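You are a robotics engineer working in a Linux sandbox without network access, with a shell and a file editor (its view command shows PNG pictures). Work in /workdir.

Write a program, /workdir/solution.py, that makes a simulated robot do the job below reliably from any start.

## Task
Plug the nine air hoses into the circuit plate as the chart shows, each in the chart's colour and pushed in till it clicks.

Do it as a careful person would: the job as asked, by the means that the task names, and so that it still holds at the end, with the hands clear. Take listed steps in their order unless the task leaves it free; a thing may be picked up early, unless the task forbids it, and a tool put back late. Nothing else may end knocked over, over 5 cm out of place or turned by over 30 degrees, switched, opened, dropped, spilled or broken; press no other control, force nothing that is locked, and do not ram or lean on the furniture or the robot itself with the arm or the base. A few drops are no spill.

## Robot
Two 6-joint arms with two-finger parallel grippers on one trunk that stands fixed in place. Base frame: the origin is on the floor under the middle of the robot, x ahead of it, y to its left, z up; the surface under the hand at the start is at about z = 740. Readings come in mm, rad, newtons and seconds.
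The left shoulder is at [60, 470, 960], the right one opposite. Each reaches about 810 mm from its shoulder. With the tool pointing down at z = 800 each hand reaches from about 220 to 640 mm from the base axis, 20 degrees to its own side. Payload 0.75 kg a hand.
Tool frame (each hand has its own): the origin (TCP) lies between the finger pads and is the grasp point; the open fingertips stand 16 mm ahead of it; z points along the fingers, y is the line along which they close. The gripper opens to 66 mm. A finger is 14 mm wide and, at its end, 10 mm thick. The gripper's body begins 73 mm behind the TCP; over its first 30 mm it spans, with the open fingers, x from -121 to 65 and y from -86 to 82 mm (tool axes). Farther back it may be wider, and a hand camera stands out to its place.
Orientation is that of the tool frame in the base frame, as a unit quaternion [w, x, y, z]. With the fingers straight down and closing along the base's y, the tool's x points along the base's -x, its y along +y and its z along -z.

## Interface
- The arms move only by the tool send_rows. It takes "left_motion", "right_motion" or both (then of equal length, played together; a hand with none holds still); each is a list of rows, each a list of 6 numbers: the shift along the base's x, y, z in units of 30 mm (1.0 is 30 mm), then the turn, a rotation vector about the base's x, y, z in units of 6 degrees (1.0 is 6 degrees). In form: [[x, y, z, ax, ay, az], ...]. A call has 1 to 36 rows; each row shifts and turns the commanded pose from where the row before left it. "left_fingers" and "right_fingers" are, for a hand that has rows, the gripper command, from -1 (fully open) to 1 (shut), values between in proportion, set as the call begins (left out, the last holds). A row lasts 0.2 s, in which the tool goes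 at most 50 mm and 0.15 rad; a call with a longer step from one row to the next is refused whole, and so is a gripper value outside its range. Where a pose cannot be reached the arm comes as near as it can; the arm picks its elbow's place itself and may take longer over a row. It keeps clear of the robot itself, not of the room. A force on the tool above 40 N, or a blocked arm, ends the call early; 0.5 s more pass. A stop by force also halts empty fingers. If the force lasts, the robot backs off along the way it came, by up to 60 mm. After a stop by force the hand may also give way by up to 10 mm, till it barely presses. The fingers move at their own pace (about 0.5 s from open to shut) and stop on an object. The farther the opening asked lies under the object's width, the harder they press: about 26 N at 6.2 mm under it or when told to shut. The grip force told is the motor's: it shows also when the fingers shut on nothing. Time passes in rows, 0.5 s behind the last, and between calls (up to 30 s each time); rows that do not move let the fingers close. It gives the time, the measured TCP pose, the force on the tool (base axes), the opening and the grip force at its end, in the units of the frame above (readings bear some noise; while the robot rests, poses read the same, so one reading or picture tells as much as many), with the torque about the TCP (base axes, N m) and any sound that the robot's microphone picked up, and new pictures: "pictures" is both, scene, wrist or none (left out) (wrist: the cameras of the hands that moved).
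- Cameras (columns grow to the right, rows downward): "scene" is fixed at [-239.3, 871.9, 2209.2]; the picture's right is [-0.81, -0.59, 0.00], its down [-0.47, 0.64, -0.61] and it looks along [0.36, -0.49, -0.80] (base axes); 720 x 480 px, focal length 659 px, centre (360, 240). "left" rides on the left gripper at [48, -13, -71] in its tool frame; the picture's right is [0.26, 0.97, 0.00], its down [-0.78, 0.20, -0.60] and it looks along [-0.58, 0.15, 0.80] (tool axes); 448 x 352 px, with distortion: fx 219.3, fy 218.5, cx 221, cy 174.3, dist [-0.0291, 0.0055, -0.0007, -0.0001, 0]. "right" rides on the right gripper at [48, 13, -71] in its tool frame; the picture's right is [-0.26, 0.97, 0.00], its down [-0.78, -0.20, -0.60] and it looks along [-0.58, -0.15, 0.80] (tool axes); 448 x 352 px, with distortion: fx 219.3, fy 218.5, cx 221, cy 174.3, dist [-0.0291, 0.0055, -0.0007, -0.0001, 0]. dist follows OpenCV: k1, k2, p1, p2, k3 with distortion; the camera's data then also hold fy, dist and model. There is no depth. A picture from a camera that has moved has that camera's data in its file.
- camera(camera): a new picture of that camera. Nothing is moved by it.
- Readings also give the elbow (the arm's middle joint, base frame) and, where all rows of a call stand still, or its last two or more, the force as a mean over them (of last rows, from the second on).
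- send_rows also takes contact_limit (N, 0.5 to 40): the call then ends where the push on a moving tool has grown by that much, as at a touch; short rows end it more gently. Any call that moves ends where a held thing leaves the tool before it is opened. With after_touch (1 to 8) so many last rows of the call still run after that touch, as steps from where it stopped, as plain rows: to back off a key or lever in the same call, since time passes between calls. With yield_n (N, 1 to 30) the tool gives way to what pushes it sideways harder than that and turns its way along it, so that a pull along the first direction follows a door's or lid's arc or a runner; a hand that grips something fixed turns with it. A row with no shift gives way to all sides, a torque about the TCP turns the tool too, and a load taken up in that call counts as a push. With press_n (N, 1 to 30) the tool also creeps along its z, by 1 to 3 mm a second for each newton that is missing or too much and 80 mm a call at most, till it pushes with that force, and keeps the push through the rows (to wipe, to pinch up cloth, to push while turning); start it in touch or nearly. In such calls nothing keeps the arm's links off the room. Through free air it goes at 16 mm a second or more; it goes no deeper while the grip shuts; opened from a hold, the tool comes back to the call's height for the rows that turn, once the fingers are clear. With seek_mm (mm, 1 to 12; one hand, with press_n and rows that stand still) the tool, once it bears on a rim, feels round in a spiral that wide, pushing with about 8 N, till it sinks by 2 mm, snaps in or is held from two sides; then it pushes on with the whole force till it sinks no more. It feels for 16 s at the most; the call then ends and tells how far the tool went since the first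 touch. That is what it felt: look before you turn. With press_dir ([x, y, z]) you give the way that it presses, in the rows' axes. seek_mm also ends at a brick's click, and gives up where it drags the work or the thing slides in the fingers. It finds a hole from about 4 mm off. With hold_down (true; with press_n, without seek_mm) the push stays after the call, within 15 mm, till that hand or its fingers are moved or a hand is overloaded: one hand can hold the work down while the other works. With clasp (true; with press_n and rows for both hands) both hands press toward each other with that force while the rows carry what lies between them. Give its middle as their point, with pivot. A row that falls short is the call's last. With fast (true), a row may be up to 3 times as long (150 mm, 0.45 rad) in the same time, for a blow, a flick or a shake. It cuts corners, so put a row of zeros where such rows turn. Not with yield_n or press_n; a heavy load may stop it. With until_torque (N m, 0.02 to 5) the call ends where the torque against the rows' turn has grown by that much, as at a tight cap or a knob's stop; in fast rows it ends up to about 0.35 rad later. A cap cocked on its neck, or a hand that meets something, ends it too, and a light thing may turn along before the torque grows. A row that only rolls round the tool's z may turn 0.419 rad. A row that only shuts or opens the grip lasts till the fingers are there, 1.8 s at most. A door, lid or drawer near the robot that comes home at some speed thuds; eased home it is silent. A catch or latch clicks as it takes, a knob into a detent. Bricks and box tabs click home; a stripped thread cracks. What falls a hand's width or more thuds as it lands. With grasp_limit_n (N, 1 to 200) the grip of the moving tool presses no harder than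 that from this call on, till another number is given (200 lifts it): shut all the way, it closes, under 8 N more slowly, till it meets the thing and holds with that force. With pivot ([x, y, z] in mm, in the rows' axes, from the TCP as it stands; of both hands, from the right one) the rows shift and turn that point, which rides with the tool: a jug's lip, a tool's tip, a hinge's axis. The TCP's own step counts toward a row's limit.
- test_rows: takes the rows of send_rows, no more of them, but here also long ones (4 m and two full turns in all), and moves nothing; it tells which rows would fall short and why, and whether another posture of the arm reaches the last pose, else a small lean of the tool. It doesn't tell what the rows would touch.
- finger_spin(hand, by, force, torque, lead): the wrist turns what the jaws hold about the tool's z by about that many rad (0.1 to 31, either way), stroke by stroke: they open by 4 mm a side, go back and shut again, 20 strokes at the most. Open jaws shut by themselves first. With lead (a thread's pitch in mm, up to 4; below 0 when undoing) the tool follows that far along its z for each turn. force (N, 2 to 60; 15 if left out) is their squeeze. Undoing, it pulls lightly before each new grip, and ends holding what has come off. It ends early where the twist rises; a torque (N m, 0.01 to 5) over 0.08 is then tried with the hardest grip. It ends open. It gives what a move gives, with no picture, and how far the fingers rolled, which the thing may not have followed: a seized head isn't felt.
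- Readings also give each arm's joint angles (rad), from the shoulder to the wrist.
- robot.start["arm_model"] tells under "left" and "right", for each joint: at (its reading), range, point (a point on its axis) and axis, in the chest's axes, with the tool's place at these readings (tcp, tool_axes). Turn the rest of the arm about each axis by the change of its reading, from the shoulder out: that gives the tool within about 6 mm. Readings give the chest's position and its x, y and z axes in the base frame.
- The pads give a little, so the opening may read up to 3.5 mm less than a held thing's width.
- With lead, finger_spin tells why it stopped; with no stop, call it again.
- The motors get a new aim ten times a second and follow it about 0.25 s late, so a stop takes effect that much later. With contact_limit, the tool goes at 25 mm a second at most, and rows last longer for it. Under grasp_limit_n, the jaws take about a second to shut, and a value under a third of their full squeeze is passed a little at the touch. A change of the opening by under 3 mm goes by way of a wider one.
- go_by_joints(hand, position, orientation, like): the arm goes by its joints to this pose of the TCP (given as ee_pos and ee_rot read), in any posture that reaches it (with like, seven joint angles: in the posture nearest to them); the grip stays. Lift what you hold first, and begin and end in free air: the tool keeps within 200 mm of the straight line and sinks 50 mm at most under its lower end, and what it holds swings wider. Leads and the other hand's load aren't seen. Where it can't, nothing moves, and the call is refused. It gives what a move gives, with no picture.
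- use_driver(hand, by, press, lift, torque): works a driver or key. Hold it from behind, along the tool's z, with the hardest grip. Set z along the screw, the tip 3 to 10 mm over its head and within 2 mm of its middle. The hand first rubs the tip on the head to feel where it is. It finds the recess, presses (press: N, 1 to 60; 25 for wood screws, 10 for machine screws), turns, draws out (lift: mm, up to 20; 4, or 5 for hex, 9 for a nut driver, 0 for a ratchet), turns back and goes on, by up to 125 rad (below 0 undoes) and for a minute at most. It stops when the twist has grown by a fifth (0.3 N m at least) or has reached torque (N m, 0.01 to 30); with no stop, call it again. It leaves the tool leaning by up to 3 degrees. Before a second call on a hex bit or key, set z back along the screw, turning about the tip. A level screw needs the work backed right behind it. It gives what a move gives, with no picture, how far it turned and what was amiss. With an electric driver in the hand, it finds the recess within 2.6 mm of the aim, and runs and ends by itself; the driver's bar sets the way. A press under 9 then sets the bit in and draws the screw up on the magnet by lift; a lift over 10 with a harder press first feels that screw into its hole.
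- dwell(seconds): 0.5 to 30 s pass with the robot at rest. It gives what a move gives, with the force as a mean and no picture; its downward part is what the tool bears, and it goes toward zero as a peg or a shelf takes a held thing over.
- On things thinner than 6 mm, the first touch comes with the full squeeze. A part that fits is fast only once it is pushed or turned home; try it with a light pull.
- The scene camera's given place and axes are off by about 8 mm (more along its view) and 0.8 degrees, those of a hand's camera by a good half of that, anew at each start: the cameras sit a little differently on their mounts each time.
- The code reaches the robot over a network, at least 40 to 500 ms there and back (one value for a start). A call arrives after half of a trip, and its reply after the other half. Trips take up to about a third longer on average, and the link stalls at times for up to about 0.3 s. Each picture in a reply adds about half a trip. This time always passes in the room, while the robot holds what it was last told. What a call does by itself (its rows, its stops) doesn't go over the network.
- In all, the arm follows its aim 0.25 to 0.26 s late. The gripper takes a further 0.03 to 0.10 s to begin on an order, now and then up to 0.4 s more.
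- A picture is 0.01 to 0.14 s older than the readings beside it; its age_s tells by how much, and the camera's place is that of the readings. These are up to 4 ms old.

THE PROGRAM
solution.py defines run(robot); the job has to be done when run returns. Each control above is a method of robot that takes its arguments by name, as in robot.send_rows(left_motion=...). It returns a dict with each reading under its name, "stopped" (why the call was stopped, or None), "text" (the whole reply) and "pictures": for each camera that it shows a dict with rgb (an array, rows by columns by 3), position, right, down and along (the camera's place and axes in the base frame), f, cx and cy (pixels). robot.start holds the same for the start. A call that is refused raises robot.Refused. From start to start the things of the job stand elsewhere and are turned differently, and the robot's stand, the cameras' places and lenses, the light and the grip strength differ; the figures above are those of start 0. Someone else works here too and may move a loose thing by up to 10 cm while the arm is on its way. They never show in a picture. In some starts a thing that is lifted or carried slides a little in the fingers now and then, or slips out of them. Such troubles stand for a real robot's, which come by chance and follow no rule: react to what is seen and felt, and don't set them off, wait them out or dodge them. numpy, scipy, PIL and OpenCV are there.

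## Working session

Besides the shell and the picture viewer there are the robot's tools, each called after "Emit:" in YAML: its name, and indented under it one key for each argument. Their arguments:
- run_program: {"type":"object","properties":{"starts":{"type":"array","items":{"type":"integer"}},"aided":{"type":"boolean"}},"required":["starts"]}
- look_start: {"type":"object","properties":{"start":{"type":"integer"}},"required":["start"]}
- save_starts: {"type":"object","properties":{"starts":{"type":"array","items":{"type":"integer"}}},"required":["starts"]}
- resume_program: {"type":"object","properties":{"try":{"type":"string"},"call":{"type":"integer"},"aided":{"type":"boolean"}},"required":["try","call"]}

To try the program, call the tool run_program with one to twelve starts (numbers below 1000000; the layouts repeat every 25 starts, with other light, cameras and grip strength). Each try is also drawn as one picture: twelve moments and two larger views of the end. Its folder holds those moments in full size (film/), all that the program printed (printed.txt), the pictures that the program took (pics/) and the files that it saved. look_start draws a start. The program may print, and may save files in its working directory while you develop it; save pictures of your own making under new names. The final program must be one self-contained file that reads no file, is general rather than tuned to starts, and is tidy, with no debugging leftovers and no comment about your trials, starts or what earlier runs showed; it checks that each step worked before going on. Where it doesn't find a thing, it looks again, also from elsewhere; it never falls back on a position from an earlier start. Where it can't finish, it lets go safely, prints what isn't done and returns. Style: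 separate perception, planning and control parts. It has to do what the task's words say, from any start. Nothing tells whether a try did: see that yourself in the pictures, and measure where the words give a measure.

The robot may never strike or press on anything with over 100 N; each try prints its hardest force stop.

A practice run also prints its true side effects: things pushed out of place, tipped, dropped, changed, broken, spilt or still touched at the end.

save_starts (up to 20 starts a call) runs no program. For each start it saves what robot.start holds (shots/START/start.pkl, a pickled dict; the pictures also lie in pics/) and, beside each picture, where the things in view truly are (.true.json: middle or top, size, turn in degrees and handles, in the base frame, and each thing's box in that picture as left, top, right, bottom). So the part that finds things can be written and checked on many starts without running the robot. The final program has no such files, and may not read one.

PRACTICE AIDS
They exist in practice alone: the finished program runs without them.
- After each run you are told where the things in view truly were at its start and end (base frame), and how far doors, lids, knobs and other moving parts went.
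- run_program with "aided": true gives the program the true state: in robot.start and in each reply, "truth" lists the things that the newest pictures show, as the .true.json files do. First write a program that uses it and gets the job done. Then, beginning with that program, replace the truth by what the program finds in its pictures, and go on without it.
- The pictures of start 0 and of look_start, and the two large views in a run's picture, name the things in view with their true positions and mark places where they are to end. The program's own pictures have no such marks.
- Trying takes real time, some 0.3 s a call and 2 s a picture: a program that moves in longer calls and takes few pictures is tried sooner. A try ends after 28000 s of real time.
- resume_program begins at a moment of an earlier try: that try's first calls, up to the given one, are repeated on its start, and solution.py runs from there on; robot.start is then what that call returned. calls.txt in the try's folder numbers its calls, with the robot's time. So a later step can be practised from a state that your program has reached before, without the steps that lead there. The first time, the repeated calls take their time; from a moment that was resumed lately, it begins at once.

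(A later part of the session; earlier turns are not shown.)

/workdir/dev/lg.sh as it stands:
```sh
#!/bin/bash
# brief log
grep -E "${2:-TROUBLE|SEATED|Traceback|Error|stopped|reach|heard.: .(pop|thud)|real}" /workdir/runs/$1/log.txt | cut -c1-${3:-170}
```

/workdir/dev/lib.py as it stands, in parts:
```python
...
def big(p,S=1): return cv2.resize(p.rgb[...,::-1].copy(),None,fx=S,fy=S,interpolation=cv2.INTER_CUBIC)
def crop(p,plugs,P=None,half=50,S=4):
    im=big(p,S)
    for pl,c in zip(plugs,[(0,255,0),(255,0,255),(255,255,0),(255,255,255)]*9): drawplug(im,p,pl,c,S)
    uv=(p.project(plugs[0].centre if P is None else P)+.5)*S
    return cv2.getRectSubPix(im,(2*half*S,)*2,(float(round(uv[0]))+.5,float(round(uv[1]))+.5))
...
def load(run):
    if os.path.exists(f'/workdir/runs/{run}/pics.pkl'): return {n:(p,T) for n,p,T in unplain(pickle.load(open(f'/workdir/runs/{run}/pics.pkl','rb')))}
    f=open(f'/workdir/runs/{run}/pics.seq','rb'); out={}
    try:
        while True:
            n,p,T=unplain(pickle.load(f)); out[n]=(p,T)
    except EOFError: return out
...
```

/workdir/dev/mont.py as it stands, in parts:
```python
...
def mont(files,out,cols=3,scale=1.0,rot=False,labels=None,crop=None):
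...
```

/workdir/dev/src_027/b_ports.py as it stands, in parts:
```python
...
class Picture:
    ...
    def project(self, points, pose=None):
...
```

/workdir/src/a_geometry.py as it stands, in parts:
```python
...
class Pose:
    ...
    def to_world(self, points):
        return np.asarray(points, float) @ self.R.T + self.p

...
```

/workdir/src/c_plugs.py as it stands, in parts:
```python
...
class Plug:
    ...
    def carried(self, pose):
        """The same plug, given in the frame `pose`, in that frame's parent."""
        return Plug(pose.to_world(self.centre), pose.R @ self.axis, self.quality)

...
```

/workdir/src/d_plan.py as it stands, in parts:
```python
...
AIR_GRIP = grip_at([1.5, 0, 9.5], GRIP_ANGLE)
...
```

```bash
cd /workdir; for s in 77 84 87; do echo == $s; grep -c FORCED runs/030_start$s/log.txt; dev/lg.sh 030_start$s "TROUBLE|heard.: .(pop|thud)|real|reach" 200; done; grep -E "#|heard" runs/030_start83/log.txt | cut -c1-170 | sed -n 1,175p
```

```text
== 77
9
   # TROUBLE Setback: a move has failed: stopped in row 1 (right hand): the held thing left the tool; the commanded pose is now the measured one
   # TROUBLE Setback: the plug has shifted in the fingers
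491 send_rows t=985.9 right n=21 p=[374.0, -40.4, 1034.0] F=[-5.4, -4.3, -0.5] w=66.1 {'right_fingers': -1.0}  {'heard': 'thud, thud'}
   # real 2170.76
== 84
9
   # real 1589.04
== 87
9
634 send_rows t=1272.3 right n=24 p=[241.7, 32.5, 841.0] F=[-3.8, -4.9, 1.9] w=12.2   {'right hand out of reach, approached as far as the arm can': "row 9 (row 9: the arm can't take that pose from thi
   # TROUBLE Setback: a move has failed: the way is out of reach
696 send_rows t=1409.2 left n=2 p=[284.7, -23.3, 815.0] F=[1.2, -1.2, 11.7] w=12.4   {'left hand out of reach, approached as far as the arm can': "row 2 (row 2: the arm would meet the robot's body; sh
705 send_rows t=1437.1 left n=9 p=[176.0, -78.3, 879.1] F=[0.7, 5.8, 2.5] w=66.0   {'left hand out of reach, approached as far as the arm can': "row 7 (row 7: the arm would meet the robot's body; shor
   # TROUBLE Setback: a move has failed: the way is out of reach
   # real 1878.55
   # >> survey left
   # >> survey right
   # >> begin red ('A2', 'C1')
   # CHECKPOINT 24 24
   # >> find_hose
   # PICK 0.07 [ 399.8 -484.7  746.8] ax[-1.   -0.03  0.07] q1.00 ang -86.2 right 54.0 False
   # >> pick right
   # >> settle right
   # left [-0.2  -0.21  0.9  -0.03  0.25 -0.33]
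   # >> settle right
   # left [-0.2  -0.29 -0.77 -0.15 -0.26 -0.05]
   # >> close right
   # expected [-0.   0.1 12.9] ax[0.81 0.   0.59] q1.00 ang 53.8 got [-0.1  0.1 12.6] ax[0.83 0.01 0.56] q0.92 ang 56.0
   # >> lift right
   # CHECKPOINT 36 36
   # >> hand_over
   # hanging [452.6 -41.  963.8] ax[ 0.   -0.1  -0.99] q0.92 ang 180.0
   # hanging [452.  -39.7 965.3] ax[-0.04  0.06 -1.  ] q1.00 ang -177.8
   # hanging [452.7 -39.8 965.7] ax[-0.03 -0.01 -1.  ] q1.00 ang -178.1
   # >> settle left
   # left [-0.4  -0.34 -0.14 -0.41 -0.    0.1 ]
   # >> close left
   # expected [ 1.7 -0.4 10.3] ax[0.81 0.   0.59] q1.00 ang 53.8 got [ 1.3  0.5 10.2] ax[0.8  0.   0.59] q0.85 ang 53.6
   # CHECKPOINT 48 48
   # >> bring_first left ('C1', 'A2')
   # >> plug_in
   # held [ 2.   0.6 10.1] ax[ 0.84 -0.01  0.54] q0.92 ang 57.4 port True [-0.8   0.75 -1.29]
   # above [-1.31  0.29  4.24] for [-0.5 -0.   0. ]
   # landing [-1.65 -0.51 -2.11]
   # push 5 [-1.33  1.04 -4.27]
   # push 8 [-1.16  1.11 -5.94]
58 send_rows t=122.4 left n=3 p=[626.1, 65.7, 816.5] F=[-4.7, 2.9, 13.8] w=12.7   {'heard': 'snap'}
   # push 11 [-1.16  0.97 -9.72]
   # SEATED C1 left 0 [-1.65 -0.51 -2.11] [-1.39 -0.58 -9.72]
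   # >> let_go left
   # CHECKPOINT 62 62
   # FORCED
   # >> hand_over
   # neck [ 8.85 12.93 -7.17]
   # neck [ 16.63   7.99 -11.44]
   # neck [ 17.91   7.48 -13.88]
   # >> settle left
   # left [ 0.4   0.1   0.77  0.13  0.07 -0.13]
   # >> close left
   # expected [42.   2.9 32.6] ax[0.81 0.   0.59] q0.00 ang 54.0 got [40.   0.3 36.2] ax[ 0.81 -0.    0.59] q0.00 ang 54.1
   # CHECKPOINT 74 74
   # >> let_go left
   # CHECKPOINT 77 77
   # >> bring_second right A2
   # >> plug_in
   # held [-4.1 -0.5 20.2] ax[ 0.91 -0.01  0.41] q0.90 ang 65.7 port True [-0.82  0.38 -1.21]
   # TROUBLE Setback: the plug has shifted in the fingers
   # >> regroup
   # CHECKPOINT 83 83
   # >> hand_over
   # neck [ 5.38  3.85 -1.07]
   # neck [ 5.35  5.35 -1.41]
   # neck [ 7.98  9.45 -4.05]
   # >> settle left
   # left [-0.44  0.62  0.68 -0.22 -0.1  -0.27]
   # >> close left
   # TROUBLE Setback: the fingers have missed the plug
   # >> regroup
   # CHECKPOINT 101 101
   # >> hand_over
   # neck [ 5.23  8.23 -2.5 ]
   # neck [ 5.16  9.61 -3.17]
   # neck [ 5.23  8.23 -2.5 ]
   # >> settle left
   # left [ 0.16 -0.97 -0.06 -0.06  0.21 -0.08]
   # >> close left
   # TROUBLE Setback: the fingers have missed the plug
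   # >> regroup
   # CHECKPOINT 118 118
   # >> hand_over
   # neck [-0.77  6.9  -1.21]
   # neck [-2.28  8.33 -1.89]
   # neck [-2.3   6.89 -1.32]
   # >> settle left
   # left [-0.31 -0.94  0.05  0.5  -0.04  0.09]
   # >> close left
   # TROUBLE Setback: the fingers have missed the plug
   # >> regroup
   # CHECKPOINT 136 136
   # >> hand_over
   # neck [ 5.4   2.32 -0.88]
   # neck [ 2.34  2.34 -0.28]
   # neck [ 2.33  3.88 -0.51]
   # >> settle left
   # left [ 1.18 -0.79  0.86 -0.06 -0.39  0.07]
   # >> close left
   # expected [38.7  3.4 36. ] ax[0.81 0.01 0.59] q0.00 ang 54.0 got [39.4  1.7 36.8] ax[0.81 0.01 0.59] q0.00 ang 54.0
   # CHECKPOINT 150 150
   # >> let_go right
   # CHECKPOINT 153 153
   # >> hand_over
   # hanging [571.7  28.3 836.9] ax[ 0.18 -0.12 -0.98] q0.96 ang 169.6
   # hanging [570.1  22.4 839.9] ax[ 0.16 -0.07 -0.98] q0.98 ang 170.5
   # hanging [569.6  20.9 841.5] ax[ 0.17 -0.05 -0.98] q0.96 ang 170.4
   # >> settle right
   # left [-0.47  0.63 -0.98 -0.    0.06  0.19]
   # >> close right
   # expected [-1.5  2.8 12.2] ax[ 0.8  -0.    0.59] q0.96 ang 53.5 got [ 2.6  0.5 10. ] ax[ 0.81 -0.01  0.59] q0.35 ang 54.2
   # CHECKPOINT 164 164
   # >> let_go left
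   # CHECKPOINT 167 167
   # >> bring_second right A2
   # >> plug_in
   # held [-3.1 -0.   7.2] ax[0.82 0.01 0.57] q0.77 ang 55.2 port True [-0.93  0.47 -1.11]
   # TROUBLE Setback: the plug has shifted in the fingers
   # >> regroup
   # CHECKPOINT 173 173
   # >> hand_over
   # neck [ 2.24  9.72 -2.57]
   # neck [ 2.21 11.05 -3.34]
   # neck [ 2.17 12.31 -4.21]
   # >> settle left
   # left [ 0.4   0.97 -4.4   0.36  0.07 -0.21]
   # >> close left
   # TROUBLE Setback: the fingers have missed the plug
   # >> regroup
   # CHECKPOINT 194 194
   # >> hand_over
   # neck [ 2.24  9.72 -2.58]
   # neck [ 0.73 11.07 -3.24]
   # neck [ 0.72 12.33 -4.11]
   # >> settle left
   # left [ 0.07  0.32  0.62 -0.19  0.09  0.05]
   # >> close left
   # TROUBLE Setback: the fingers have missed the plug
   # >> regroup
   # CHECKPOINT 212 212
   # >> hand_over
   # neck [ 3.81  6.86 -1.53]
   # neck [ 3.81  6.86 -1.53]
   # neck [ 3.77  8.3  -2.1 ]
   # >> settle left
   # left [ 0.03 -0.32 -0.13 -0.14  0.09 -0.26]
   # >> close left
   # TROUBLE Setback: the fingers have missed the plug
   # >> regroup
   # CHECKPOINT 233 233
   # >> hand_over
   # neck [ 3.77  8.29 -2.12]
   # neck [ 3.77  8.29 -2.12]
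   # neck [ 3.72  9.68 -2.79]
   # >> settle left
   # left [-2.48  0.11 -3.22  0.52  0.59 -0.2 ]
   # >> close left
   # TROUBLE Setback: the fingers have missed the plug
   # >> regroup
   # CHECKPOINT 253 253
   # >> hand_over
   # neck [ 3.87  3.87 -0.71]
   # neck [ 5.35  5.35 -1.39]
   # neck [ 9.75  0.75 -2.39]
   # neck [12.34 -2.17 -4.12]
   # >> settle left
   # left [-0.21 -4.94  3.9  -0.27 -1.11 -0.58]
   # >> close left
   # expected [36.6 10.9 35.4] ax[0.8  0.01 0.6 ] q0.00 ang 53.0 got [34.5 -2.4 38.3] ax[0.8  0.01 0.6 ] q0.00 ang 53.1
   # CHECKPOINT 271 271
   # >> let_go right
   # CHECKPOINT 274 274
   # >> hand_over
   # hanging [555.4  37.9 840.2] ax[ 0.09  0.23 -0.97] q0.92 ang 174.6
   # hanging [555.1  31.8 843.7] ax[ 0.08  0.2  -0.98] q0.96 ang 175.1
   # hanging [554.6  29.3 843.7] ax[ 0.06  0.04 -1.  ] q0.90 ang 176.6
   # >> settle right
   # left [-0.67  0.87  0.86  0.02  0.08  0.24]
   # >> close right
   # expected [-4.3  2.6  9.4] ax[0.81 0.   0.59] q0.90 ang 53.7 got [-9.6 -0.9 15.1] ax[0.81 0.01 0.59] q0.75 ang 54.0
   # CHECKPOINT 286 286
   # >> let_go right
   # CHECKPOINT 289 289
```

```bash
cd /workdir; export OMP_NUM_THREADS=1; sed -n '/CHECKPOINT 83 /,/CHECKPOINT 136 /p' runs/030_start83/log.txt | cut -c1-150; sed -n '/CHECKPOINT 289 /,$p' runs/030_start83/log.txt | grep -E "#|heard" | cut -c1-170 | tail -150
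```

```text
   # CHECKPOINT 83 83
   # >> hand_over
84 send_rows t=175.3 right n=8 p=[569.9, 64.7, 840.7] F=[-2.7, -3.7, 3.7] w=12.3   
85 send_rows t=179.6 left n=17 p=[581.6, 170.0, 955.2] F=[-9.2, 2.7, 1.0] w=65.8 {'left_fingers': -1.0}  
86 camera {'camera': 'left'}
87 camera {'camera': 'right'}
   # neck [ 5.38  3.85 -1.07]
88 send_rows t=183.1 left n=8 p=[590.0, 122.0, 912.2] F=[-9.7, 3.5, 1.5] w=65.8   
89 camera {'camera': 'left'}
90 camera {'camera': 'right'}
   # neck [ 5.35  5.35 -1.41]
91 send_rows t=185.9 left n=5 p=[591.2, 92.4, 900.5] F=[-10.0, 4.6, 1.4] w=65.8   
92 camera {'camera': 'left'}
93 camera {'camera': 'right'}
   # neck [ 7.98  9.45 -4.05]
   # >> settle left
94 send_rows t=188.1 left n=2 p=[594.5, 95.5, 897.9] F=[-11.8, 4.3, 0.9] w=65.8   
   # left [-0.44  0.62  0.68 -0.22 -0.1  -0.27]
   # >> close left
95 send_rows t=190.0 left n=3 p=[594.2, 95.3, 898.3] F=[-10.1, 3.2, 0.8] w=0.2 {'left_fingers': 1.0}  
   # TROUBLE Setback: the fingers have missed the plug
   # >> regroup
96 dwell t=191.8  {'seconds': 1.0}  
97 send_rows t=193.5 left n=3 p=[594.2, 95.2, 898.3] F=[-11.1, 4.6, 1.2] w=25.8 {'left_fingers': 0.21212121212121215}  
98 send_rows t=195.8 left n=7 p=[589.8, 143.3, 931.6] F=[12.8, -4.3, -2.8] w=25.8   
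99 send_rows t=200.0 left n=17 p=[433.1, 322.6, 1035.1] F=[7.6, -2.4, 1.0] w=25.8   
100 send_rows t=201.8 right n=5 p=[570.0, 63.3, 855.0] F=[6.1, 7.6, -6.8] w=12.3   
101 camera {'camera': 'right'}
   # CHECKPOINT 101 101
   # >> hand_over
102 send_rows t=206.8 right n=11 p=[591.2, -7.0, 857.3] F=[-9.1, -4.8, 2.5] w=12.3   
103 send_rows t=210.7 left n=15 p=[573.3, 96.3, 972.6] F=[-7.8, 4.4, 1.0] w=65.8 {'left_fingers': -1.0}  
104 camera {'camera': 'left'}
105 camera {'camera': 'right'}
   # neck [ 5.23  8.23 -2.5 ]
106 send_rows t=213.9 left n=7 p=[595.0, 57.7, 927.3] F=[-8.7, 5.4, 1.4] w=65.8   
107 camera {'camera': 'left'}
108 camera {'camera': 'right'}
   # neck [ 5.16  9.61 -3.17]
109 send_rows t=216.9 left n=6 p=[605.3, 28.0, 917.1] F=[-11.2, 6.0, 0.7] w=65.8   
110 camera {'camera': 'left'}
111 camera {'camera': 'right'}
   # neck [ 5.23  8.23 -2.5 ]
   # >> settle left
   # left [ 0.16 -0.97 -0.06 -0.06  0.21 -0.08]
   # >> close left
112 send_rows t=219.7 left n=3 p=[605.6, 27.4, 917.3] F=[-8.4, 4.6, 2.5] w=0.1 {'left_fingers': 1.0}  
   # TROUBLE Setback: the fingers have missed the plug
   # >> regroup
113 dwell t=221.5  {'seconds': 1.0}  
114 send_rows t=223.1 left n=3 p=[605.8, 27.5, 916.8] F=[-8.3, 3.9, 1.9] w=26.2 {'left_fingers': 0.21212121212121215}  
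115 send_rows t=225.3 left n=7 p=[600.1, 39.7, 961.2] F=[9.0, -5.5, -2.5] w=26.2   
116 send_rows t=227.3 left n=6 p=[589.0, 72.3, 991.5] F=[12.2, -7.1, -1.3] w=26.2   
117 send_rows t=231.0 left n=14 p=[433.1, 321.5, 1034.3] F=[6.2, -2.9, 1.7] w=26.2   
118 camera {'camera': 'right'}
   # CHECKPOINT 118 118
   # >> hand_over
119 send_rows t=235.1 right n=9 p=[541.3, 34.7, 836.1] F=[-0.4, 0.8, 1.9] w=12.3   
120 send_rows t=239.0 left n=15 p=[527.7, 140.0, 951.3] F=[-6.4, 3.6, 1.6] w=65.9 {'left_fingers': -1.0}  
121 camera {'camera': 'left'}
122 camera {'camera': 'right'}
   # neck [-0.77  6.9  -1.21]
123 send_rows t=242.1 left n=7 p=[543.0, 99.2, 907.2] F=[-7.0, 3.4, 2.2] w=65.9   
124 camera {'camera': 'left'}
125 camera {'camera': 'right'}
   # neck [-2.28  8.33 -1.89]
126 send_rows t=245.0 left n=6 p=[551.7, 70.3, 896.4] F=[-6.9, 4.3, 2.0] w=65.9   
127 camera {'camera': 'left'}
128 camera {'camera': 'right'}
   # neck [-2.3   6.89 -1.32]
   # >> settle left
   # left [-0.31 -0.94  0.05  0.5  -0.04  0.09]
   # >> close left
129 send_rows t=247.7 left n=3 p=[552.5, 70.4, 894.5] F=[-6.7, 4.2, 1.2] w=0.2 {'left_fingers': 1.0}  
   # TROUBLE Setback: the fingers have missed the plug
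   # >> regroup
130 dwell t=249.5  {'seconds': 1.0}  
131 send_rows t=251.1 left n=3 p=[553.0, 69.4, 895.7] F=[-2.7, 2.6, 1.5] w=26.0 {'left_fingers': 0.21212121212121215}  
132 send_rows t=253.3 left n=7 p=[548.2, 80.9, 941.6] F=[6.8, -3.5, -3.3] w=26.0   
133 send_rows t=255.3 left n=6 p=[536.5, 114.7, 972.2] F=[8.1, -5.7, -1.3] w=26.0   
134 send_rows t=259.2 left n=15 p=[433.3, 321.9, 1034.1] F=[7.1, -2.9, 1.1] w=26.0   
135 send_rows t=261.1 right n=6 p=[538.1, 34.8, 855.2] F=[7.2, 6.6, -6.0] w=12.3   
136 camera {'camera': 'right'}
   # CHECKPOINT 136 136
   # left [-0.36  0.83  0.24 -0.89  0.21  0.15]
   # >> close right
   # expected [ 2.5  5.8 12.3] ax[0.82 0.01 0.57] q0.98 ang 55.3 got [ 3.9 -0.2  8.8] ax[ 0.81 -0.03  0.58] q0.85 ang 54.5
   # CHECKPOINT 299 299
   # >> let_go left
   # >> let_go right
   # >> begin red ('B2', 'C2')
   # CHECKPOINT 306 306
   # >> find_hose
   # PICK 0.73 [ 492.3 -584.1  746.7] ax[-0.95 -0.32  0.04] q1.00 ang -87.6 right 54.0 False
   # >> pick right
   # >> settle right
   # left [-0.66 -0.09  1.02 -0.09  0.26 -0.15]
   # >> settle right
   # left [-0.63 -0.23 -0.33  0.04 -0.08 -0.3 ]
   # >> close right
   # expected [ 0.3 -0.3 12.8] ax[0.81 0.   0.59] q1.00 ang 53.9 got [-0.1  0.2 14.3] ax[0.84 0.   0.54] q0.96 ang 57.5
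   # >> lift right
   # CHECKPOINT 319 319
   # >> hand_over
   # hanging None
   # hanging None
   # hanging [478.7 -81.  979. ] ax[-0.04 -0.03 -1.  ] q0.56 ang -177.6
   # neck [-5.43 -2.34 -0.55]
   # hanging [479.7 -83.1 978.2] ax[-0.03 -0.04 -1.  ] q0.88 ang -178.2
   # neck [-5.43 -2.34 -0.58]
   # hanging [479.5 -82.6 978.6] ax[-0.04 -0.03 -1.  ] q0.67 ang -177.9
   # neck [-5.41 -3.87 -0.77]
   # >> settle left
   # left [-0.18  0.02  0.56 -0.02  0.05  0.14]
   # >> close left
   # expected [41.   0.2 36.3] ax[ 0.81 -0.    0.59] q0.00 ang 54.0 got [40.  -0.2 36.5] ax[ 0.81 -0.    0.59] q0.00 ang 54.0
   # CHECKPOINT 333 333
   # >> bring_first right ('C2', 'B2')
   # >> plug_in
   # held [-0.7  0.1 14.3] ax[ 0.84 -0.    0.54] q0.77 ang 57.5 port True [-0.99  0.85  0.33]
   # above [-0.29  0.42  4.49] for [-0.5  0.   0. ]
   # landing [-0.68 -0.33 -1.33]
   # push 5 [ 0.24 -0.84 -3.28]
   # push 8 [ 0.17 -0.73 -4.77]
343 send_rows t=660.7 right n=3 p=[617.2, -68.2, 809.0] F=[-2.5, -1.3, 12.2] w=12.7   {'heard': 'snap'}
   # push 11 [ 0.11 -0.51 -8.61]
   # SEATED C2 right 0 [-0.68 -0.33 -1.33] [-0.41 -0.33 -8.61]
   # >> let_go right
   # CHECKPOINT 347 347
   # >> hand_over
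   # hanging [554.7 -50.  842.7] ax[ 0.07 -0.17 -0.98] q0.96 ang 176.1
   # hanging [554.1 -54.2 845.7] ax[ 0.08 -0.07 -0.99] q0.98 ang 175.5
   # hanging [553.7 -57.  847.8] ax[ 0.07 -0.07 -1.  ] q0.96 ang 175.8
   # >> settle right
   # left [ 0.68  0.8   0.74  0.19  0.46 -0.38]
   # >> close right
   # expected [-0.4 -0.5 10.6] ax[0.8  0.01 0.59] q0.96 ang 53.6 got [-1.9 -0.1  8.7] ax[0.81 0.02 0.59] q0.67 ang 53.9
   # CHECKPOINT 358 358
   # >> let_go left
   # CHECKPOINT 361 361
   # FORCED
   # >> hand_over
   # neck [ 5.41  2.31 -0.85]
   # neck [ 5.41  2.31 -0.85]
   # neck [ 6.91  0.76 -1.18]
   # >> settle left
   # left [-0.02  0.67  0.32  0.06  0.07  0.3 ]
   # >> close left
   # expected [41.4  1.6 33.9] ax[ 0.81 -0.    0.58] q0.00 ang 54.4 got [40.6  0.2 36.1] ax[ 0.81 -0.    0.59] q0.00 ang 54.1
   # CHECKPOINT 373 373
   # >> let_go left
   # CHECKPOINT 376 376
   # >> bring_second right B2
   # >> plug_in
   # held [-1.5  0.1  8.2] ax[0.81 0.03 0.58] q0.71 ang 54.4 port True [-0.8   0.15  0.42]
   # above [-0.45  0.39  3.56] for [-0.5 -0.   0. ]
   # landing [-0.57 -0.27 -1.03]
   # push 5 [-0.08 -0.81 -3.37]
   # push 8 [ 0.02 -0.95 -4.86]
385 send_rows t=738.6 right n=3 p=[563.0, -114.6, 805.0] F=[0.2, 0.2, 13.5] w=12.8   {'heard': 'snap'}
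   # push 11 [ 0.06 -0.43 -9.  ]
   # SEATED B2 right 0 [-0.57 -0.27 -1.03] [-0.43 -0.09 -9.  ]
   # >> let_go right
   # >> begin red ('V2', 'B1')
   # CHECKPOINT 389 389
   # >> find_hose
   # PICK 14.25 [ 637.9 -427.6  746.5] ax[ 0.99 -0.04 -0.11] q0.94 ang 96.5 right 54.0 False
   # >> pick right
   # >> settle right
   # left [ 1.61 -1.54  1.32  0.66  1.13  0.28]
   # >> settle right
   # left [-0.22  0.56 -0.77  0.41  0.79  0.68]
   # >> close right
   # expected [-0.1  0.8 12.2] ax[ 0.8  -0.01  0.6 ] q1.00 ang 53.4 got [-0.4  0.7 13.2] ax[0.85 0.   0.52] q0.92 ang 58.7
   # >> lift right
   # CHECKPOINT 403 403
   # >> hand_over
   # hanging [ 436.3 -120.8  987.9] ax[ 0.06 -0.1  -0.99] q0.92 ang 176.7
   # neck [-0.76 -3.92 -0.05]
   # hanging [ 436.3 -121.3  988.3] ax[ 0.01 -0.05 -1.  ] q0.92 ang 179.4
   # neck [-2.33 -3.91 -0.33]
   # hanging [ 436.  -120.6  988.5] ax[-0.02 -0.02 -1.  ] q0.69 ang -179.0
   # neck [-3.89 -2.34 -0.39]
   # >> settle left
   # left [-0.42  0.42  0.5   0.14  0.01 -0.29]
   # >> close left
   # expected [40.2  0.1 36.1] ax[0.81 0.01 0.59] q0.00 ang 54.0 got [40.5 -0.1 36. ] ax[0.81 0.   0.59] q0.00 ang 54.1
   # CHECKPOINT 413 413
   # >> bring_first right ('V2', 'B1')
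   # >> plug_in
   # held [-0.4  0.4 13. ] ax[0.85 0.01 0.52] q0.69 ang 58.5 port True [ 0.65 -0.02  0.01]
   # above [-1.23  0.53  4.17] for [-0.5 -0.   0. ]
   # landing [-1.67  0.11 -2.39]
   # push 5 [-1.26 -1.33 -3.85]
   # push 8 [-1.04 -1.23 -5.63]
423 send_rows t=818.4 right n=2 p=[490.7, -148.7, 808.9] F=[-1.8, -2.1, 14.2] w=12.5   {'heard': 'snap'}
   # push 11 [-1.23 -1.2  -8.8 ]
   # SEATED V2 right 0 [-1.67  0.11 -2.39] [-1.71 -0.13 -8.8 ]
   # >> let_go right
   # CHECKPOINT 427 427
   # >> hand_over
   # hanging [475.4 -91.2 836.3] ax[ 0.08 -0.16 -0.98] q1.00 ang 175.2
   # hanging [476.4 -94.5 838. ] ax[ 0.06 -0.12 -0.99] q0.98 ang 176.6
   # hanging [477.  -96.7 839.6] ax[ 0.08 -0.16 -0.98] q0.88 ang 175.4
   # >> settle right
   # left [ 0.39 -0.13  0.75  0.12 -0.03  0.11]
   # >> close right
   # expected [ 3.6  0.9 11.5] ax[0.81 0.   0.59] q0.88 ang 53.9 got [ 2.1  0.4 12. ] ax[0.81 0.01 0.59] q0.73 ang 54.0
   # CHECKPOINT 438 438
   # >> let_go left
   # CHECKPOINT 441 441
   # FORCED
   # >> hand_over
   # neck [ 5.41 -2.32 -0.81]
   # neck [ 3.82 -6.87 -1.46]
   # neck [  3.68 -11.04  -3.42]
   # >> settle left
   # left [-0.21  0.43  0.47  0.04  0.13  0.04]
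   # >> close left
   # expected [40.9  0.7 35.8] ax[ 0.81 -0.    0.59] q0.00 ang 54.0 got [40.4 -0.3 36.2] ax[ 0.81 -0.    0.59] q0.00 ang 54.0
   # CHECKPOINT 453 453
   # >> let_go left
   # CHECKPOINT 456 456
   # >> bring_second right B1
   # >> plug_in
   # held [ 3.3  0.  11.1] ax[0.92 0.03 0.4 ] q0.48 ang 66.4 port True [-0.52  0.48  0.47]
   # TROUBLE Setback: the plug has shifted in the fingers
   # >> regroup
   # CHECKPOINT 462 462
   # >> bring_second right B1
   # >> plug_in
   # held [4.5 0.6 8.8] ax[ 0.51 -0.01  0.86] q0.48 ang 30.7 port True [-0.66  0.1   0.6 ]
   # TROUBLE Setback: the plug has shifted in the fingers
   # real 1054.27
```

```bash
cd /workdir; export OMP_NUM_THREADS=1; cat > dev/t70.py <<'EOF'
exec(open('/workdir/dev/lib.py').read())
run=sys.argv[1]; P_=load(run); ims=[];lab=[]
for n in map(int,sys.argv[2:]):
    for k in (n,n+1):
        p,T=P_[k]; im=big(p,2)
        taker=P_[n][0].hand
        for h,col in ((taker,(0,255,0)),):
            pts=T[h].to_world([[0,0,7.5],[0,0,16],[7,0,16],[-7,0,16],[-7,0,-6],[7,0,-6]])
            uv=((p.project(pts)+.5)*2).astype(np.int32)
            cv2.polylines(im,[uv[2:]],True,col,1); cv2.circle(im,tuple(map(int,uv[0])),3,col,1)
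        c=(p.project(T[taker].to_world([0,0,7.5]))+.5)*2
        ims.append(cv2.getRectSubPix(im,(440,440),(float(c[0]),float(c[1])+60))); lab.append(str(k))
mont(ims,'v/m.png',4,1,True,lab)
EOF
python3 dev/t70.py 030_start83 92 110 127 145 $(grep -E "^(18[0-9]|19[0-9]|20[0-9]|2[1-4][0-9]) camera.*left" runs/030_start83/log.txt | awk '{print $1}' | sed -n '3p;6p'); grep -E "^1[34][0-9] camera" runs/030_start83/log.txt
```

```text
136 camera {'camera': 'right'}
139 camera {'camera': 'left'}
140 camera {'camera': 'right'}
142 camera {'camera': 'left'}
143 camera {'camera': 'right'}
145 camera {'camera': 'left'}
146 camera {'camera': 'right'}
```

View /workdir/v/m.png

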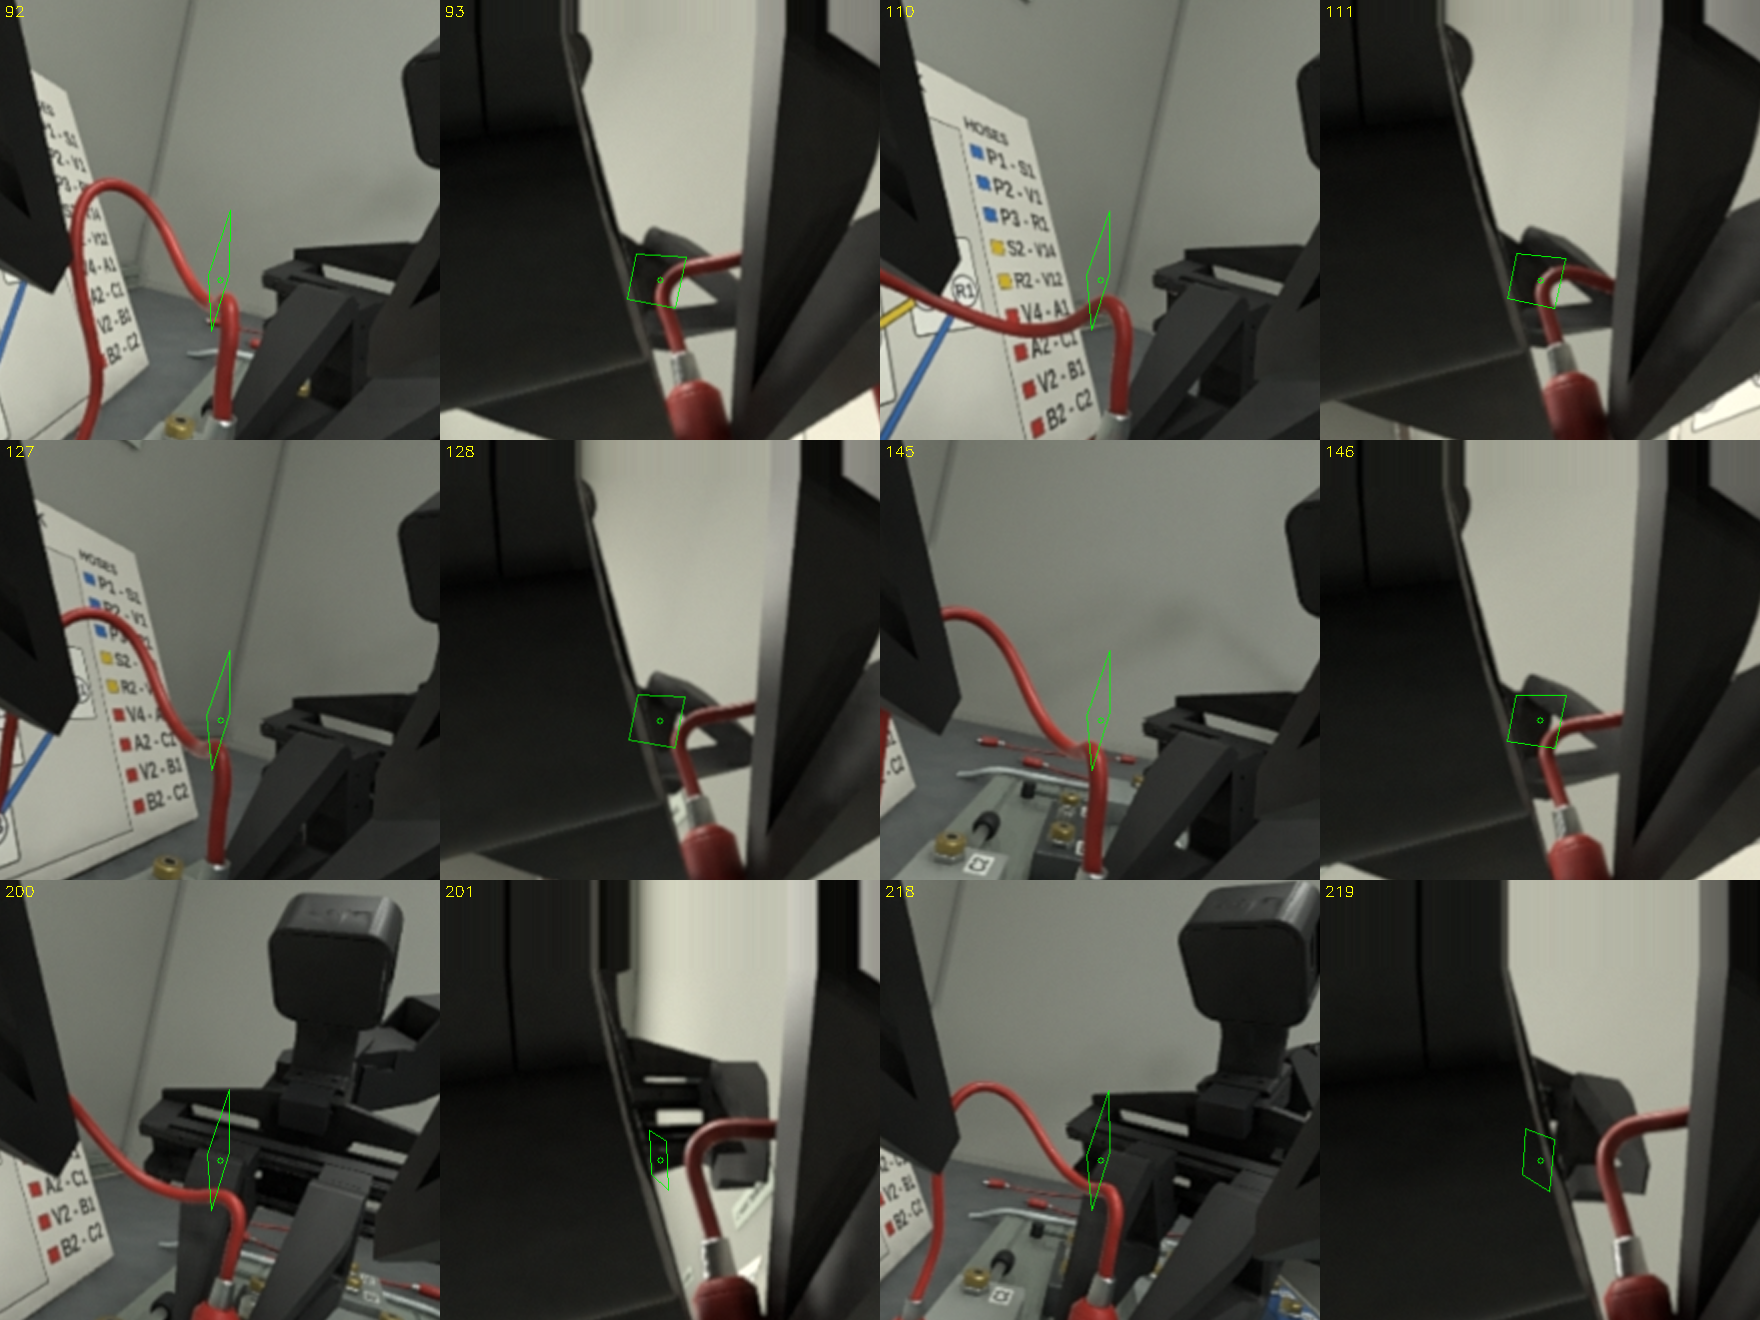

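```bash
cd /workdir; export OMP_NUM_THREADS=1; cat dev/t62.py; grep -n "^NECK\|def neck_grip" -A1 dev/src_027/d_plan.py; for s in 77 84 87; do awk '/FORCED/{f=1} f&&/# neck/{l=$0} f&&/close/{print l; f=0}' runs/030_start$s/log.txt; done
```

```text
exec(open('/workdir/dev/lib.py').read())
import re
for run in sys.argv[1:]:
    if not (os.path.exists(f'runs/{run}/pics.pkl') or os.path.exists(f'runs/{run}/pics.seq')): continue
    lines=open(f'runs/{run}/log.txt').read().split('\n'); L=None
    for i,l in enumerate(lines):
        m=re.match(r'(\d+) camera',l)
        if m and '>> close' in lines[i-2]:
            nxt=[x for x in lines[i+1:i+6] if '>>' in x or 'send_rows' in x]
            if nxt and 'let_go' in nxt[0]:
                L=L or load(run); p,T=L[int(m[1])]; t=p.hand; h=OTHER[t]
                gs=[min(gaps_to_hand(a,T[a],op[a],hand_points(b,T[b],op[b])).min() for a,b in OTHER.items()) for op in ({h:3,t:13},{h:26,t:13},{h:14,t:13})]
                print(run,m[1],t,np.array(gs),'tilts',[round(np.degrees(np.arccos(-T[x].R[2,2]))) for x in (h,t)],'az',[round(np.degrees(heading(T[x].R[:,2]))) for x in (h,t)],'dz',round(T[h].p[2]-T[t].p[2]),re.search(r'w=\S+',nxt[1])[0])
270:NECK = 40.0                     # how far behind a barrel's middle a helping hand holds the hose
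271-HANDOVER_Z = 985.0              # of a hanging plug: over all plugged hoses
--
293:def neck_grip(angle):
294-    return grip_at([0, 0, 5.0], angle, NECK)
--
298:NECK_GRIP = neck_grip(GRIP_ANGLE)
299-
   # neck [ 3.88  2.33 -0.51]
   # neck [-6.63 -9.52 -3.53]
   # neck [-5.37 -3.84 -1.13]
   # neck [-12.22   5.03  -4.6 ]
   # neck [ -0.73 -11.08  -3.22]
   # neck [-2.35  0.78 -0.15]
   # neck [-0.74 -9.75 -2.4 ]
   # neck [-2.29 -6.88 -1.37]
   # neck [ 2.32  3.89 -0.47]
   # neck [ 5.39 -3.85 -1.04]
   # neck [ -2.19 -12.31  -4.18]
   # neck [-0.78 -3.89 -0.37]
   # neck [ 0.77 -6.9  -1.2 ]
   # neck [  3.5  -13.42  -5.43]
   # neck [  3.66 -10.99  -3.6 ]
   # neck [ 2.35 -0.78 -0.14]
   # neck [-3.84  5.38 -1.09]
   # neck [  5.12 -10.93  -3.87]
   # neck [ 6.86  3.81 -1.53]
   # neck [-5.42  0.77 -0.68]
   # neck [-5.31  6.82 -1.86]
   # neck [ 5.36  5.36 -1.33]
   # neck [-3.82 -6.87 -1.47]
   # neck [-2.32 -5.4  -0.9 ]
   # neck [-11.07  -2.21  -3.26]
   # neck [ 5.34  5.36 -1.4 ]
   # neck [-3.78  8.3  -2.09]
```

```bash
cd /workdir; export OMP_NUM_THREADS=1; python3 dev/t62.py 030_start77 030_start83 030_start84 030_start87 029_start87; for r in runs/02[37]_* ; do awk -v r=$r '/>> bring_/{b=$3} /shifted/{print r, b}' $r/log.txt; done; sed -n '/CHECKPOINT 9[0-9] /,/CHECKPOINT 13[0-9] /p' runs/030_start77/log.txt | cut -c1-160 | head -70
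```

```text
030_start77 780 left [-0.58 -3.3  -3.92] tilts [54, 49] az [100, -25] dz 46 w=25.8
030_start83 164 right [ 3.71 -2.98  0.45] tilts [54, 52] az [-40, 77] dz 51 w=26.3
030_start83 286 right [-2.74 -3.76 -1.3 ] tilts [54, 56] az [-41, 82] dz 47 w=26.5
030_start83 299 right [-3.1  -8.33 -4.04] tilts [53, 55] az [-41, 81] dz 40 w=25.7
030_start83 358 right [ 1.19 -2.1  -1.5 ] tilts [55, 50] az [-40, 82] dz 48 w=26.1
030_start83 438 right [-2.88 -5.35 -4.68] tilts [54, 44] az [-55, 115] dz 44 w=26.0
030_start87 721 left [ 0.53 -3.69 -4.68] tilts [54, 56] az [25, -104] dz 44 w=25.1
029_start87 62 right [-4.53 -9.4  -5.94] tilts [54, 55] az [-100, 31] dz 40 w=26.3
runs/023_start52 bring_second
runs/023_start52 bring_second
runs/023_start57 bring_second
runs/023_start58 bring_second
runs/023_start59 bring_first
runs/023_start75 bring_second
runs/023_start75 bring_second
runs/023_start75 bring_second
runs/027_start78 bring_first
runs/027_start86 bring_first
runs/027_start87 bring_second
   # CHECKPOINT 94 94
   # >> find_hose
95 send_rows t=198.0 right n=10 p=[504.1, -374.7, 889.7] F=[-9.9, -1.0, -0.3] w=65.9 {'right_fingers': -1.0}  
96 camera {'camera': 'right'}
   # PICK 0.5 [ 412.2 -371.3  746.3] ax[-0.97 -0.23  0.04] q1.00 ang -87.6 right 54.0 False
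   # >> pick right
97 send_rows t=201.5 right n=7 p=[426.3, -373.9, 801.8] F=[0.8, -0.1, 2.8] w=28.1 {'right_fingers': 0.1515151515151515}  
98 camera {'camera': 'right'}
99 send_rows t=204.1 right n=6 p=[425.5, -374.9, 768.7] F=[-5.8, -2.2, 2.6] w=28.1   
100 camera {'camera': 'right'}
   # >> settle right
101 send_rows t=205.9 right n=3 p=[426.6, -375.1, 757.7] F=[-7.7, -1.6, 2.0] w=28.1   
102 send_rows t=207.1 right n=2 p=[425.4, -375.6, 758.9] F=[6.0, 2.8, -2.6] w=28.1   
   # left [-0.11  0.02  0.01  0.01 -0.12  0.21]
   # >> settle right
103 send_rows t=208.4 right n=3 p=[424.4, -376.3, 754.3] F=[-3.2, -1.7, 2.3] w=28.1   
104 send_rows t=209.5 right n=2 p=[425.6, -375.9, 754.1] F=[-9.9, -2.4, 4.3] w=28.1   
   # left [-0.31  0.31 -0.18  0.09 -0.14  0.07]
   # >> close right
105 send_rows t=211.0 right n=3 p=[426.0, -375.9, 754.1] F=[-8.0, -2.1, 5.5] w=12.6 {'right_fingers': 1.0}  
106 camera {'camera': 'right'}
   # expected [ 0.3  0.5 12.6] ax[ 0.81 -0.    0.59] q1.00 ang 53.9 got [-0.2  0.7 12.6] ax[ 0.84 -0.    0.54] q0.92 ang 57.5
107 send_rows t=213.9 right n=8 p=[447.8, -369.8, 819.4] F=[0.7, -0.2, -4.1] w=0.0   
   # >> lift right
108 send_rows t=214.8 right n=14 p=[449.5, -369.4, 823.0] F=[-4.9, -1.1, 2.0] w=0.0  stopped in row 1 (right hand): the held thing left the tool; the commanded 
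   # TROUBLE Setback: a move has failed: stopped in row 1 (right hand): the held thing left the tool; the commanded pose is now the measured one
   # >> regroup
109 dwell t=216.5  {'seconds': 1.0}  
110 send_rows t=218.1 right n=3 p=[449.4, -369.4, 822.7] F=[-4.0, -0.7, 0.7] w=26.1 {'right_fingers': 0.21212121212121215}  
111 send_rows t=220.2 right n=7 p=[483.6, -361.4, 865.3] F=[-11.4, -3.0, 0.9] w=26.1   
112 send_rows t=223.3 right n=12 p=[329.7, -333.5, 1027.0] F=[4.7, 2.2, 1.7] w=26.1   
113 go_by_joints t=224.3 right n=0 p=[333.6, -331.5, 1034.3] F=[0.1, 0.9, -3.6] w=26.1 {'hand': 'right', 'position': [335.5873038364643, -331.2522830862171, 104
   # CHECKPOINT 113 113
   # >> find_hose
114 send_rows t=227.1 right n=10 p=[539.7, -340.8, 890.0] F=[-8.2, -2.2, 0.0] w=66.2 {'right_fingers': -1.0}  
115 camera {'camera': 'right'}
116 send_rows t=229.8 right n=6 p=[615.9, -372.5, 889.2] F=[-12.6, -1.5, -1.6] w=66.2 {'right_fingers': -1.0}  
117 camera {'camera': 'right'}
118 send_rows t=232.7 right n=8 p=[588.3, -313.4, 876.8] F=[8.2, 2.8, -0.7] w=66.2 {'right_fingers': -1.0}  
119 camera {'camera': 'right'}
120 send_rows t=236.0 right n=9 p=[444.0, -359.9, 885.5] F=[7.1, 2.9, -2.2] w=66.2 {'right_fingers': -1.0}  
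121 camera {'camera': 'right'}
   # PICK 1.63 [ 419.  -370.4  748. ] ax[-0.96 -0.29  0.02] q1.00 ang -88.7 right 54.0 False
   # >> pick right
122 send_rows t=239.8 right n=10 p=[430.1, -372.4, 803.4] F=[-7.3, -1.9, 2.2] w=27.9 {'right_fingers': 0.1515151515151515}  
123 camera {'camera': 'right'}
124 send_rows t=242.2 right n=6 p=[432.2, -372.9, 769.0] F=[-5.6, -1.3, 2.6] w=27.9   
125 camera {'camera': 'right'}
   # >> settle right
126 send_rows t=243.9 right n=3 p=[432.6, -373.0, 759.3] F=[-6.9, -1.5, 2.6] w=27.9   
   # left [-0.98 -0.28  0.23 -0.12 -0.23  0.19]
   # >> settle right
127 send_rows t=245.3 right n=3 p=[433.0, -374.1, 754.8] F=[1.2, 1.1, 1.9] w=27.9   
128 send_rows t=246.6 right n=3 p=[431.5, -374.1, 754.6] F=[9.6, 2.7, -1.3] w=27.9   
   # left [ 0.16  0.8  -0.03 -0.11  0.11 -0.03]
   # >> close right
129 send_rows t=248.1 right n=3 p=[431.0, -375.2, 754.6] F=[8.4, 1.7, -0.3] w=12.2 {'right_fingers': 1.0}  
130 camera {'camera': 'right'}
   # expected [-0.9  1.6 11.3] ax[ 0.81 -0.    0.59] q1.00 ang 54.1 got [-0.8  0.9 12. ] ax[0.84 0.01 0.55] q0.92 ang 56.7
131 send_rows t=250.8 right n=8 p=[456.2, -365.9, 820.6] F=[1.2, 0.5, -4.2] w=12.2   
   # >> lift right
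132 send_rows t=256.0 right n=21 p=[456.9, -366.6, 1156.7] F=[7.9, 2.7, 4.3] w=12.2   
   # CHECKPOINT 132 132
```

```bash
cd /workdir; export OMP_NUM_THREADS=1; sed -n '/CHECKPOINT 427 /,$p' runs/030_start83/log.txt | grep -E "camera|held|got" | cut -c1-150; cat > /tmp/t.py <<'EOF'
exec(open('/workdir/dev/lib.py').read())
P_=load('030_start83'); ims=[]; ns=[438,444,459,462,465,164,170,286]
ns=[n if n in P_ else min(P_,key=lambda k:abs(k-n)) for n in ns]
for n in ns:
    p,T=P_[n]; ims.append(crop(p,[AIR_GRIP.carried(T[p.hand])],half=55,S=4))
mont(ims,'v/m.png',4,1,True,[str(n) for n in ns])
EOF
python3 /tmp/t.py
```

```text
430 camera {'camera': 'right'}
432 camera {'camera': 'right'}
434 camera {'camera': 'right'}
438 camera {'camera': 'right'}
   # expected [ 3.6  0.9 11.5] ax[0.81 0.   0.59] q0.88 ang 53.9 got [ 2.1  0.4 12. ] ax[0.81 0.01 0.59] q0.73 ang 54.0
444 camera {'camera': 'left'}
445 camera {'camera': 'right'}
447 camera {'camera': 'left'}
448 camera {'camera': 'right'}
450 camera {'camera': 'left'}
451 camera {'camera': 'right'}
   # expected [40.9  0.7 35.8] ax[ 0.81 -0.    0.59] q0.00 ang 54.0 got [40.4 -0.3 36.2] ax[ 0.81 -0.    0.59] q0.00 ang 54.0
459 camera {'camera': 'right'}
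   # held [ 3.3  0.  11.1] ax[0.92 0.03 0.4 ] q0.48 ang 66.4 port True [-0.52  0.48  0.47]
462 camera {'camera': 'right'}
465 camera {'camera': 'right'}
   # held [4.5 0.6 8.8] ax[ 0.51 -0.01  0.86] q0.48 ang 30.7 port True [-0.66  0.1   0.6 ]
```

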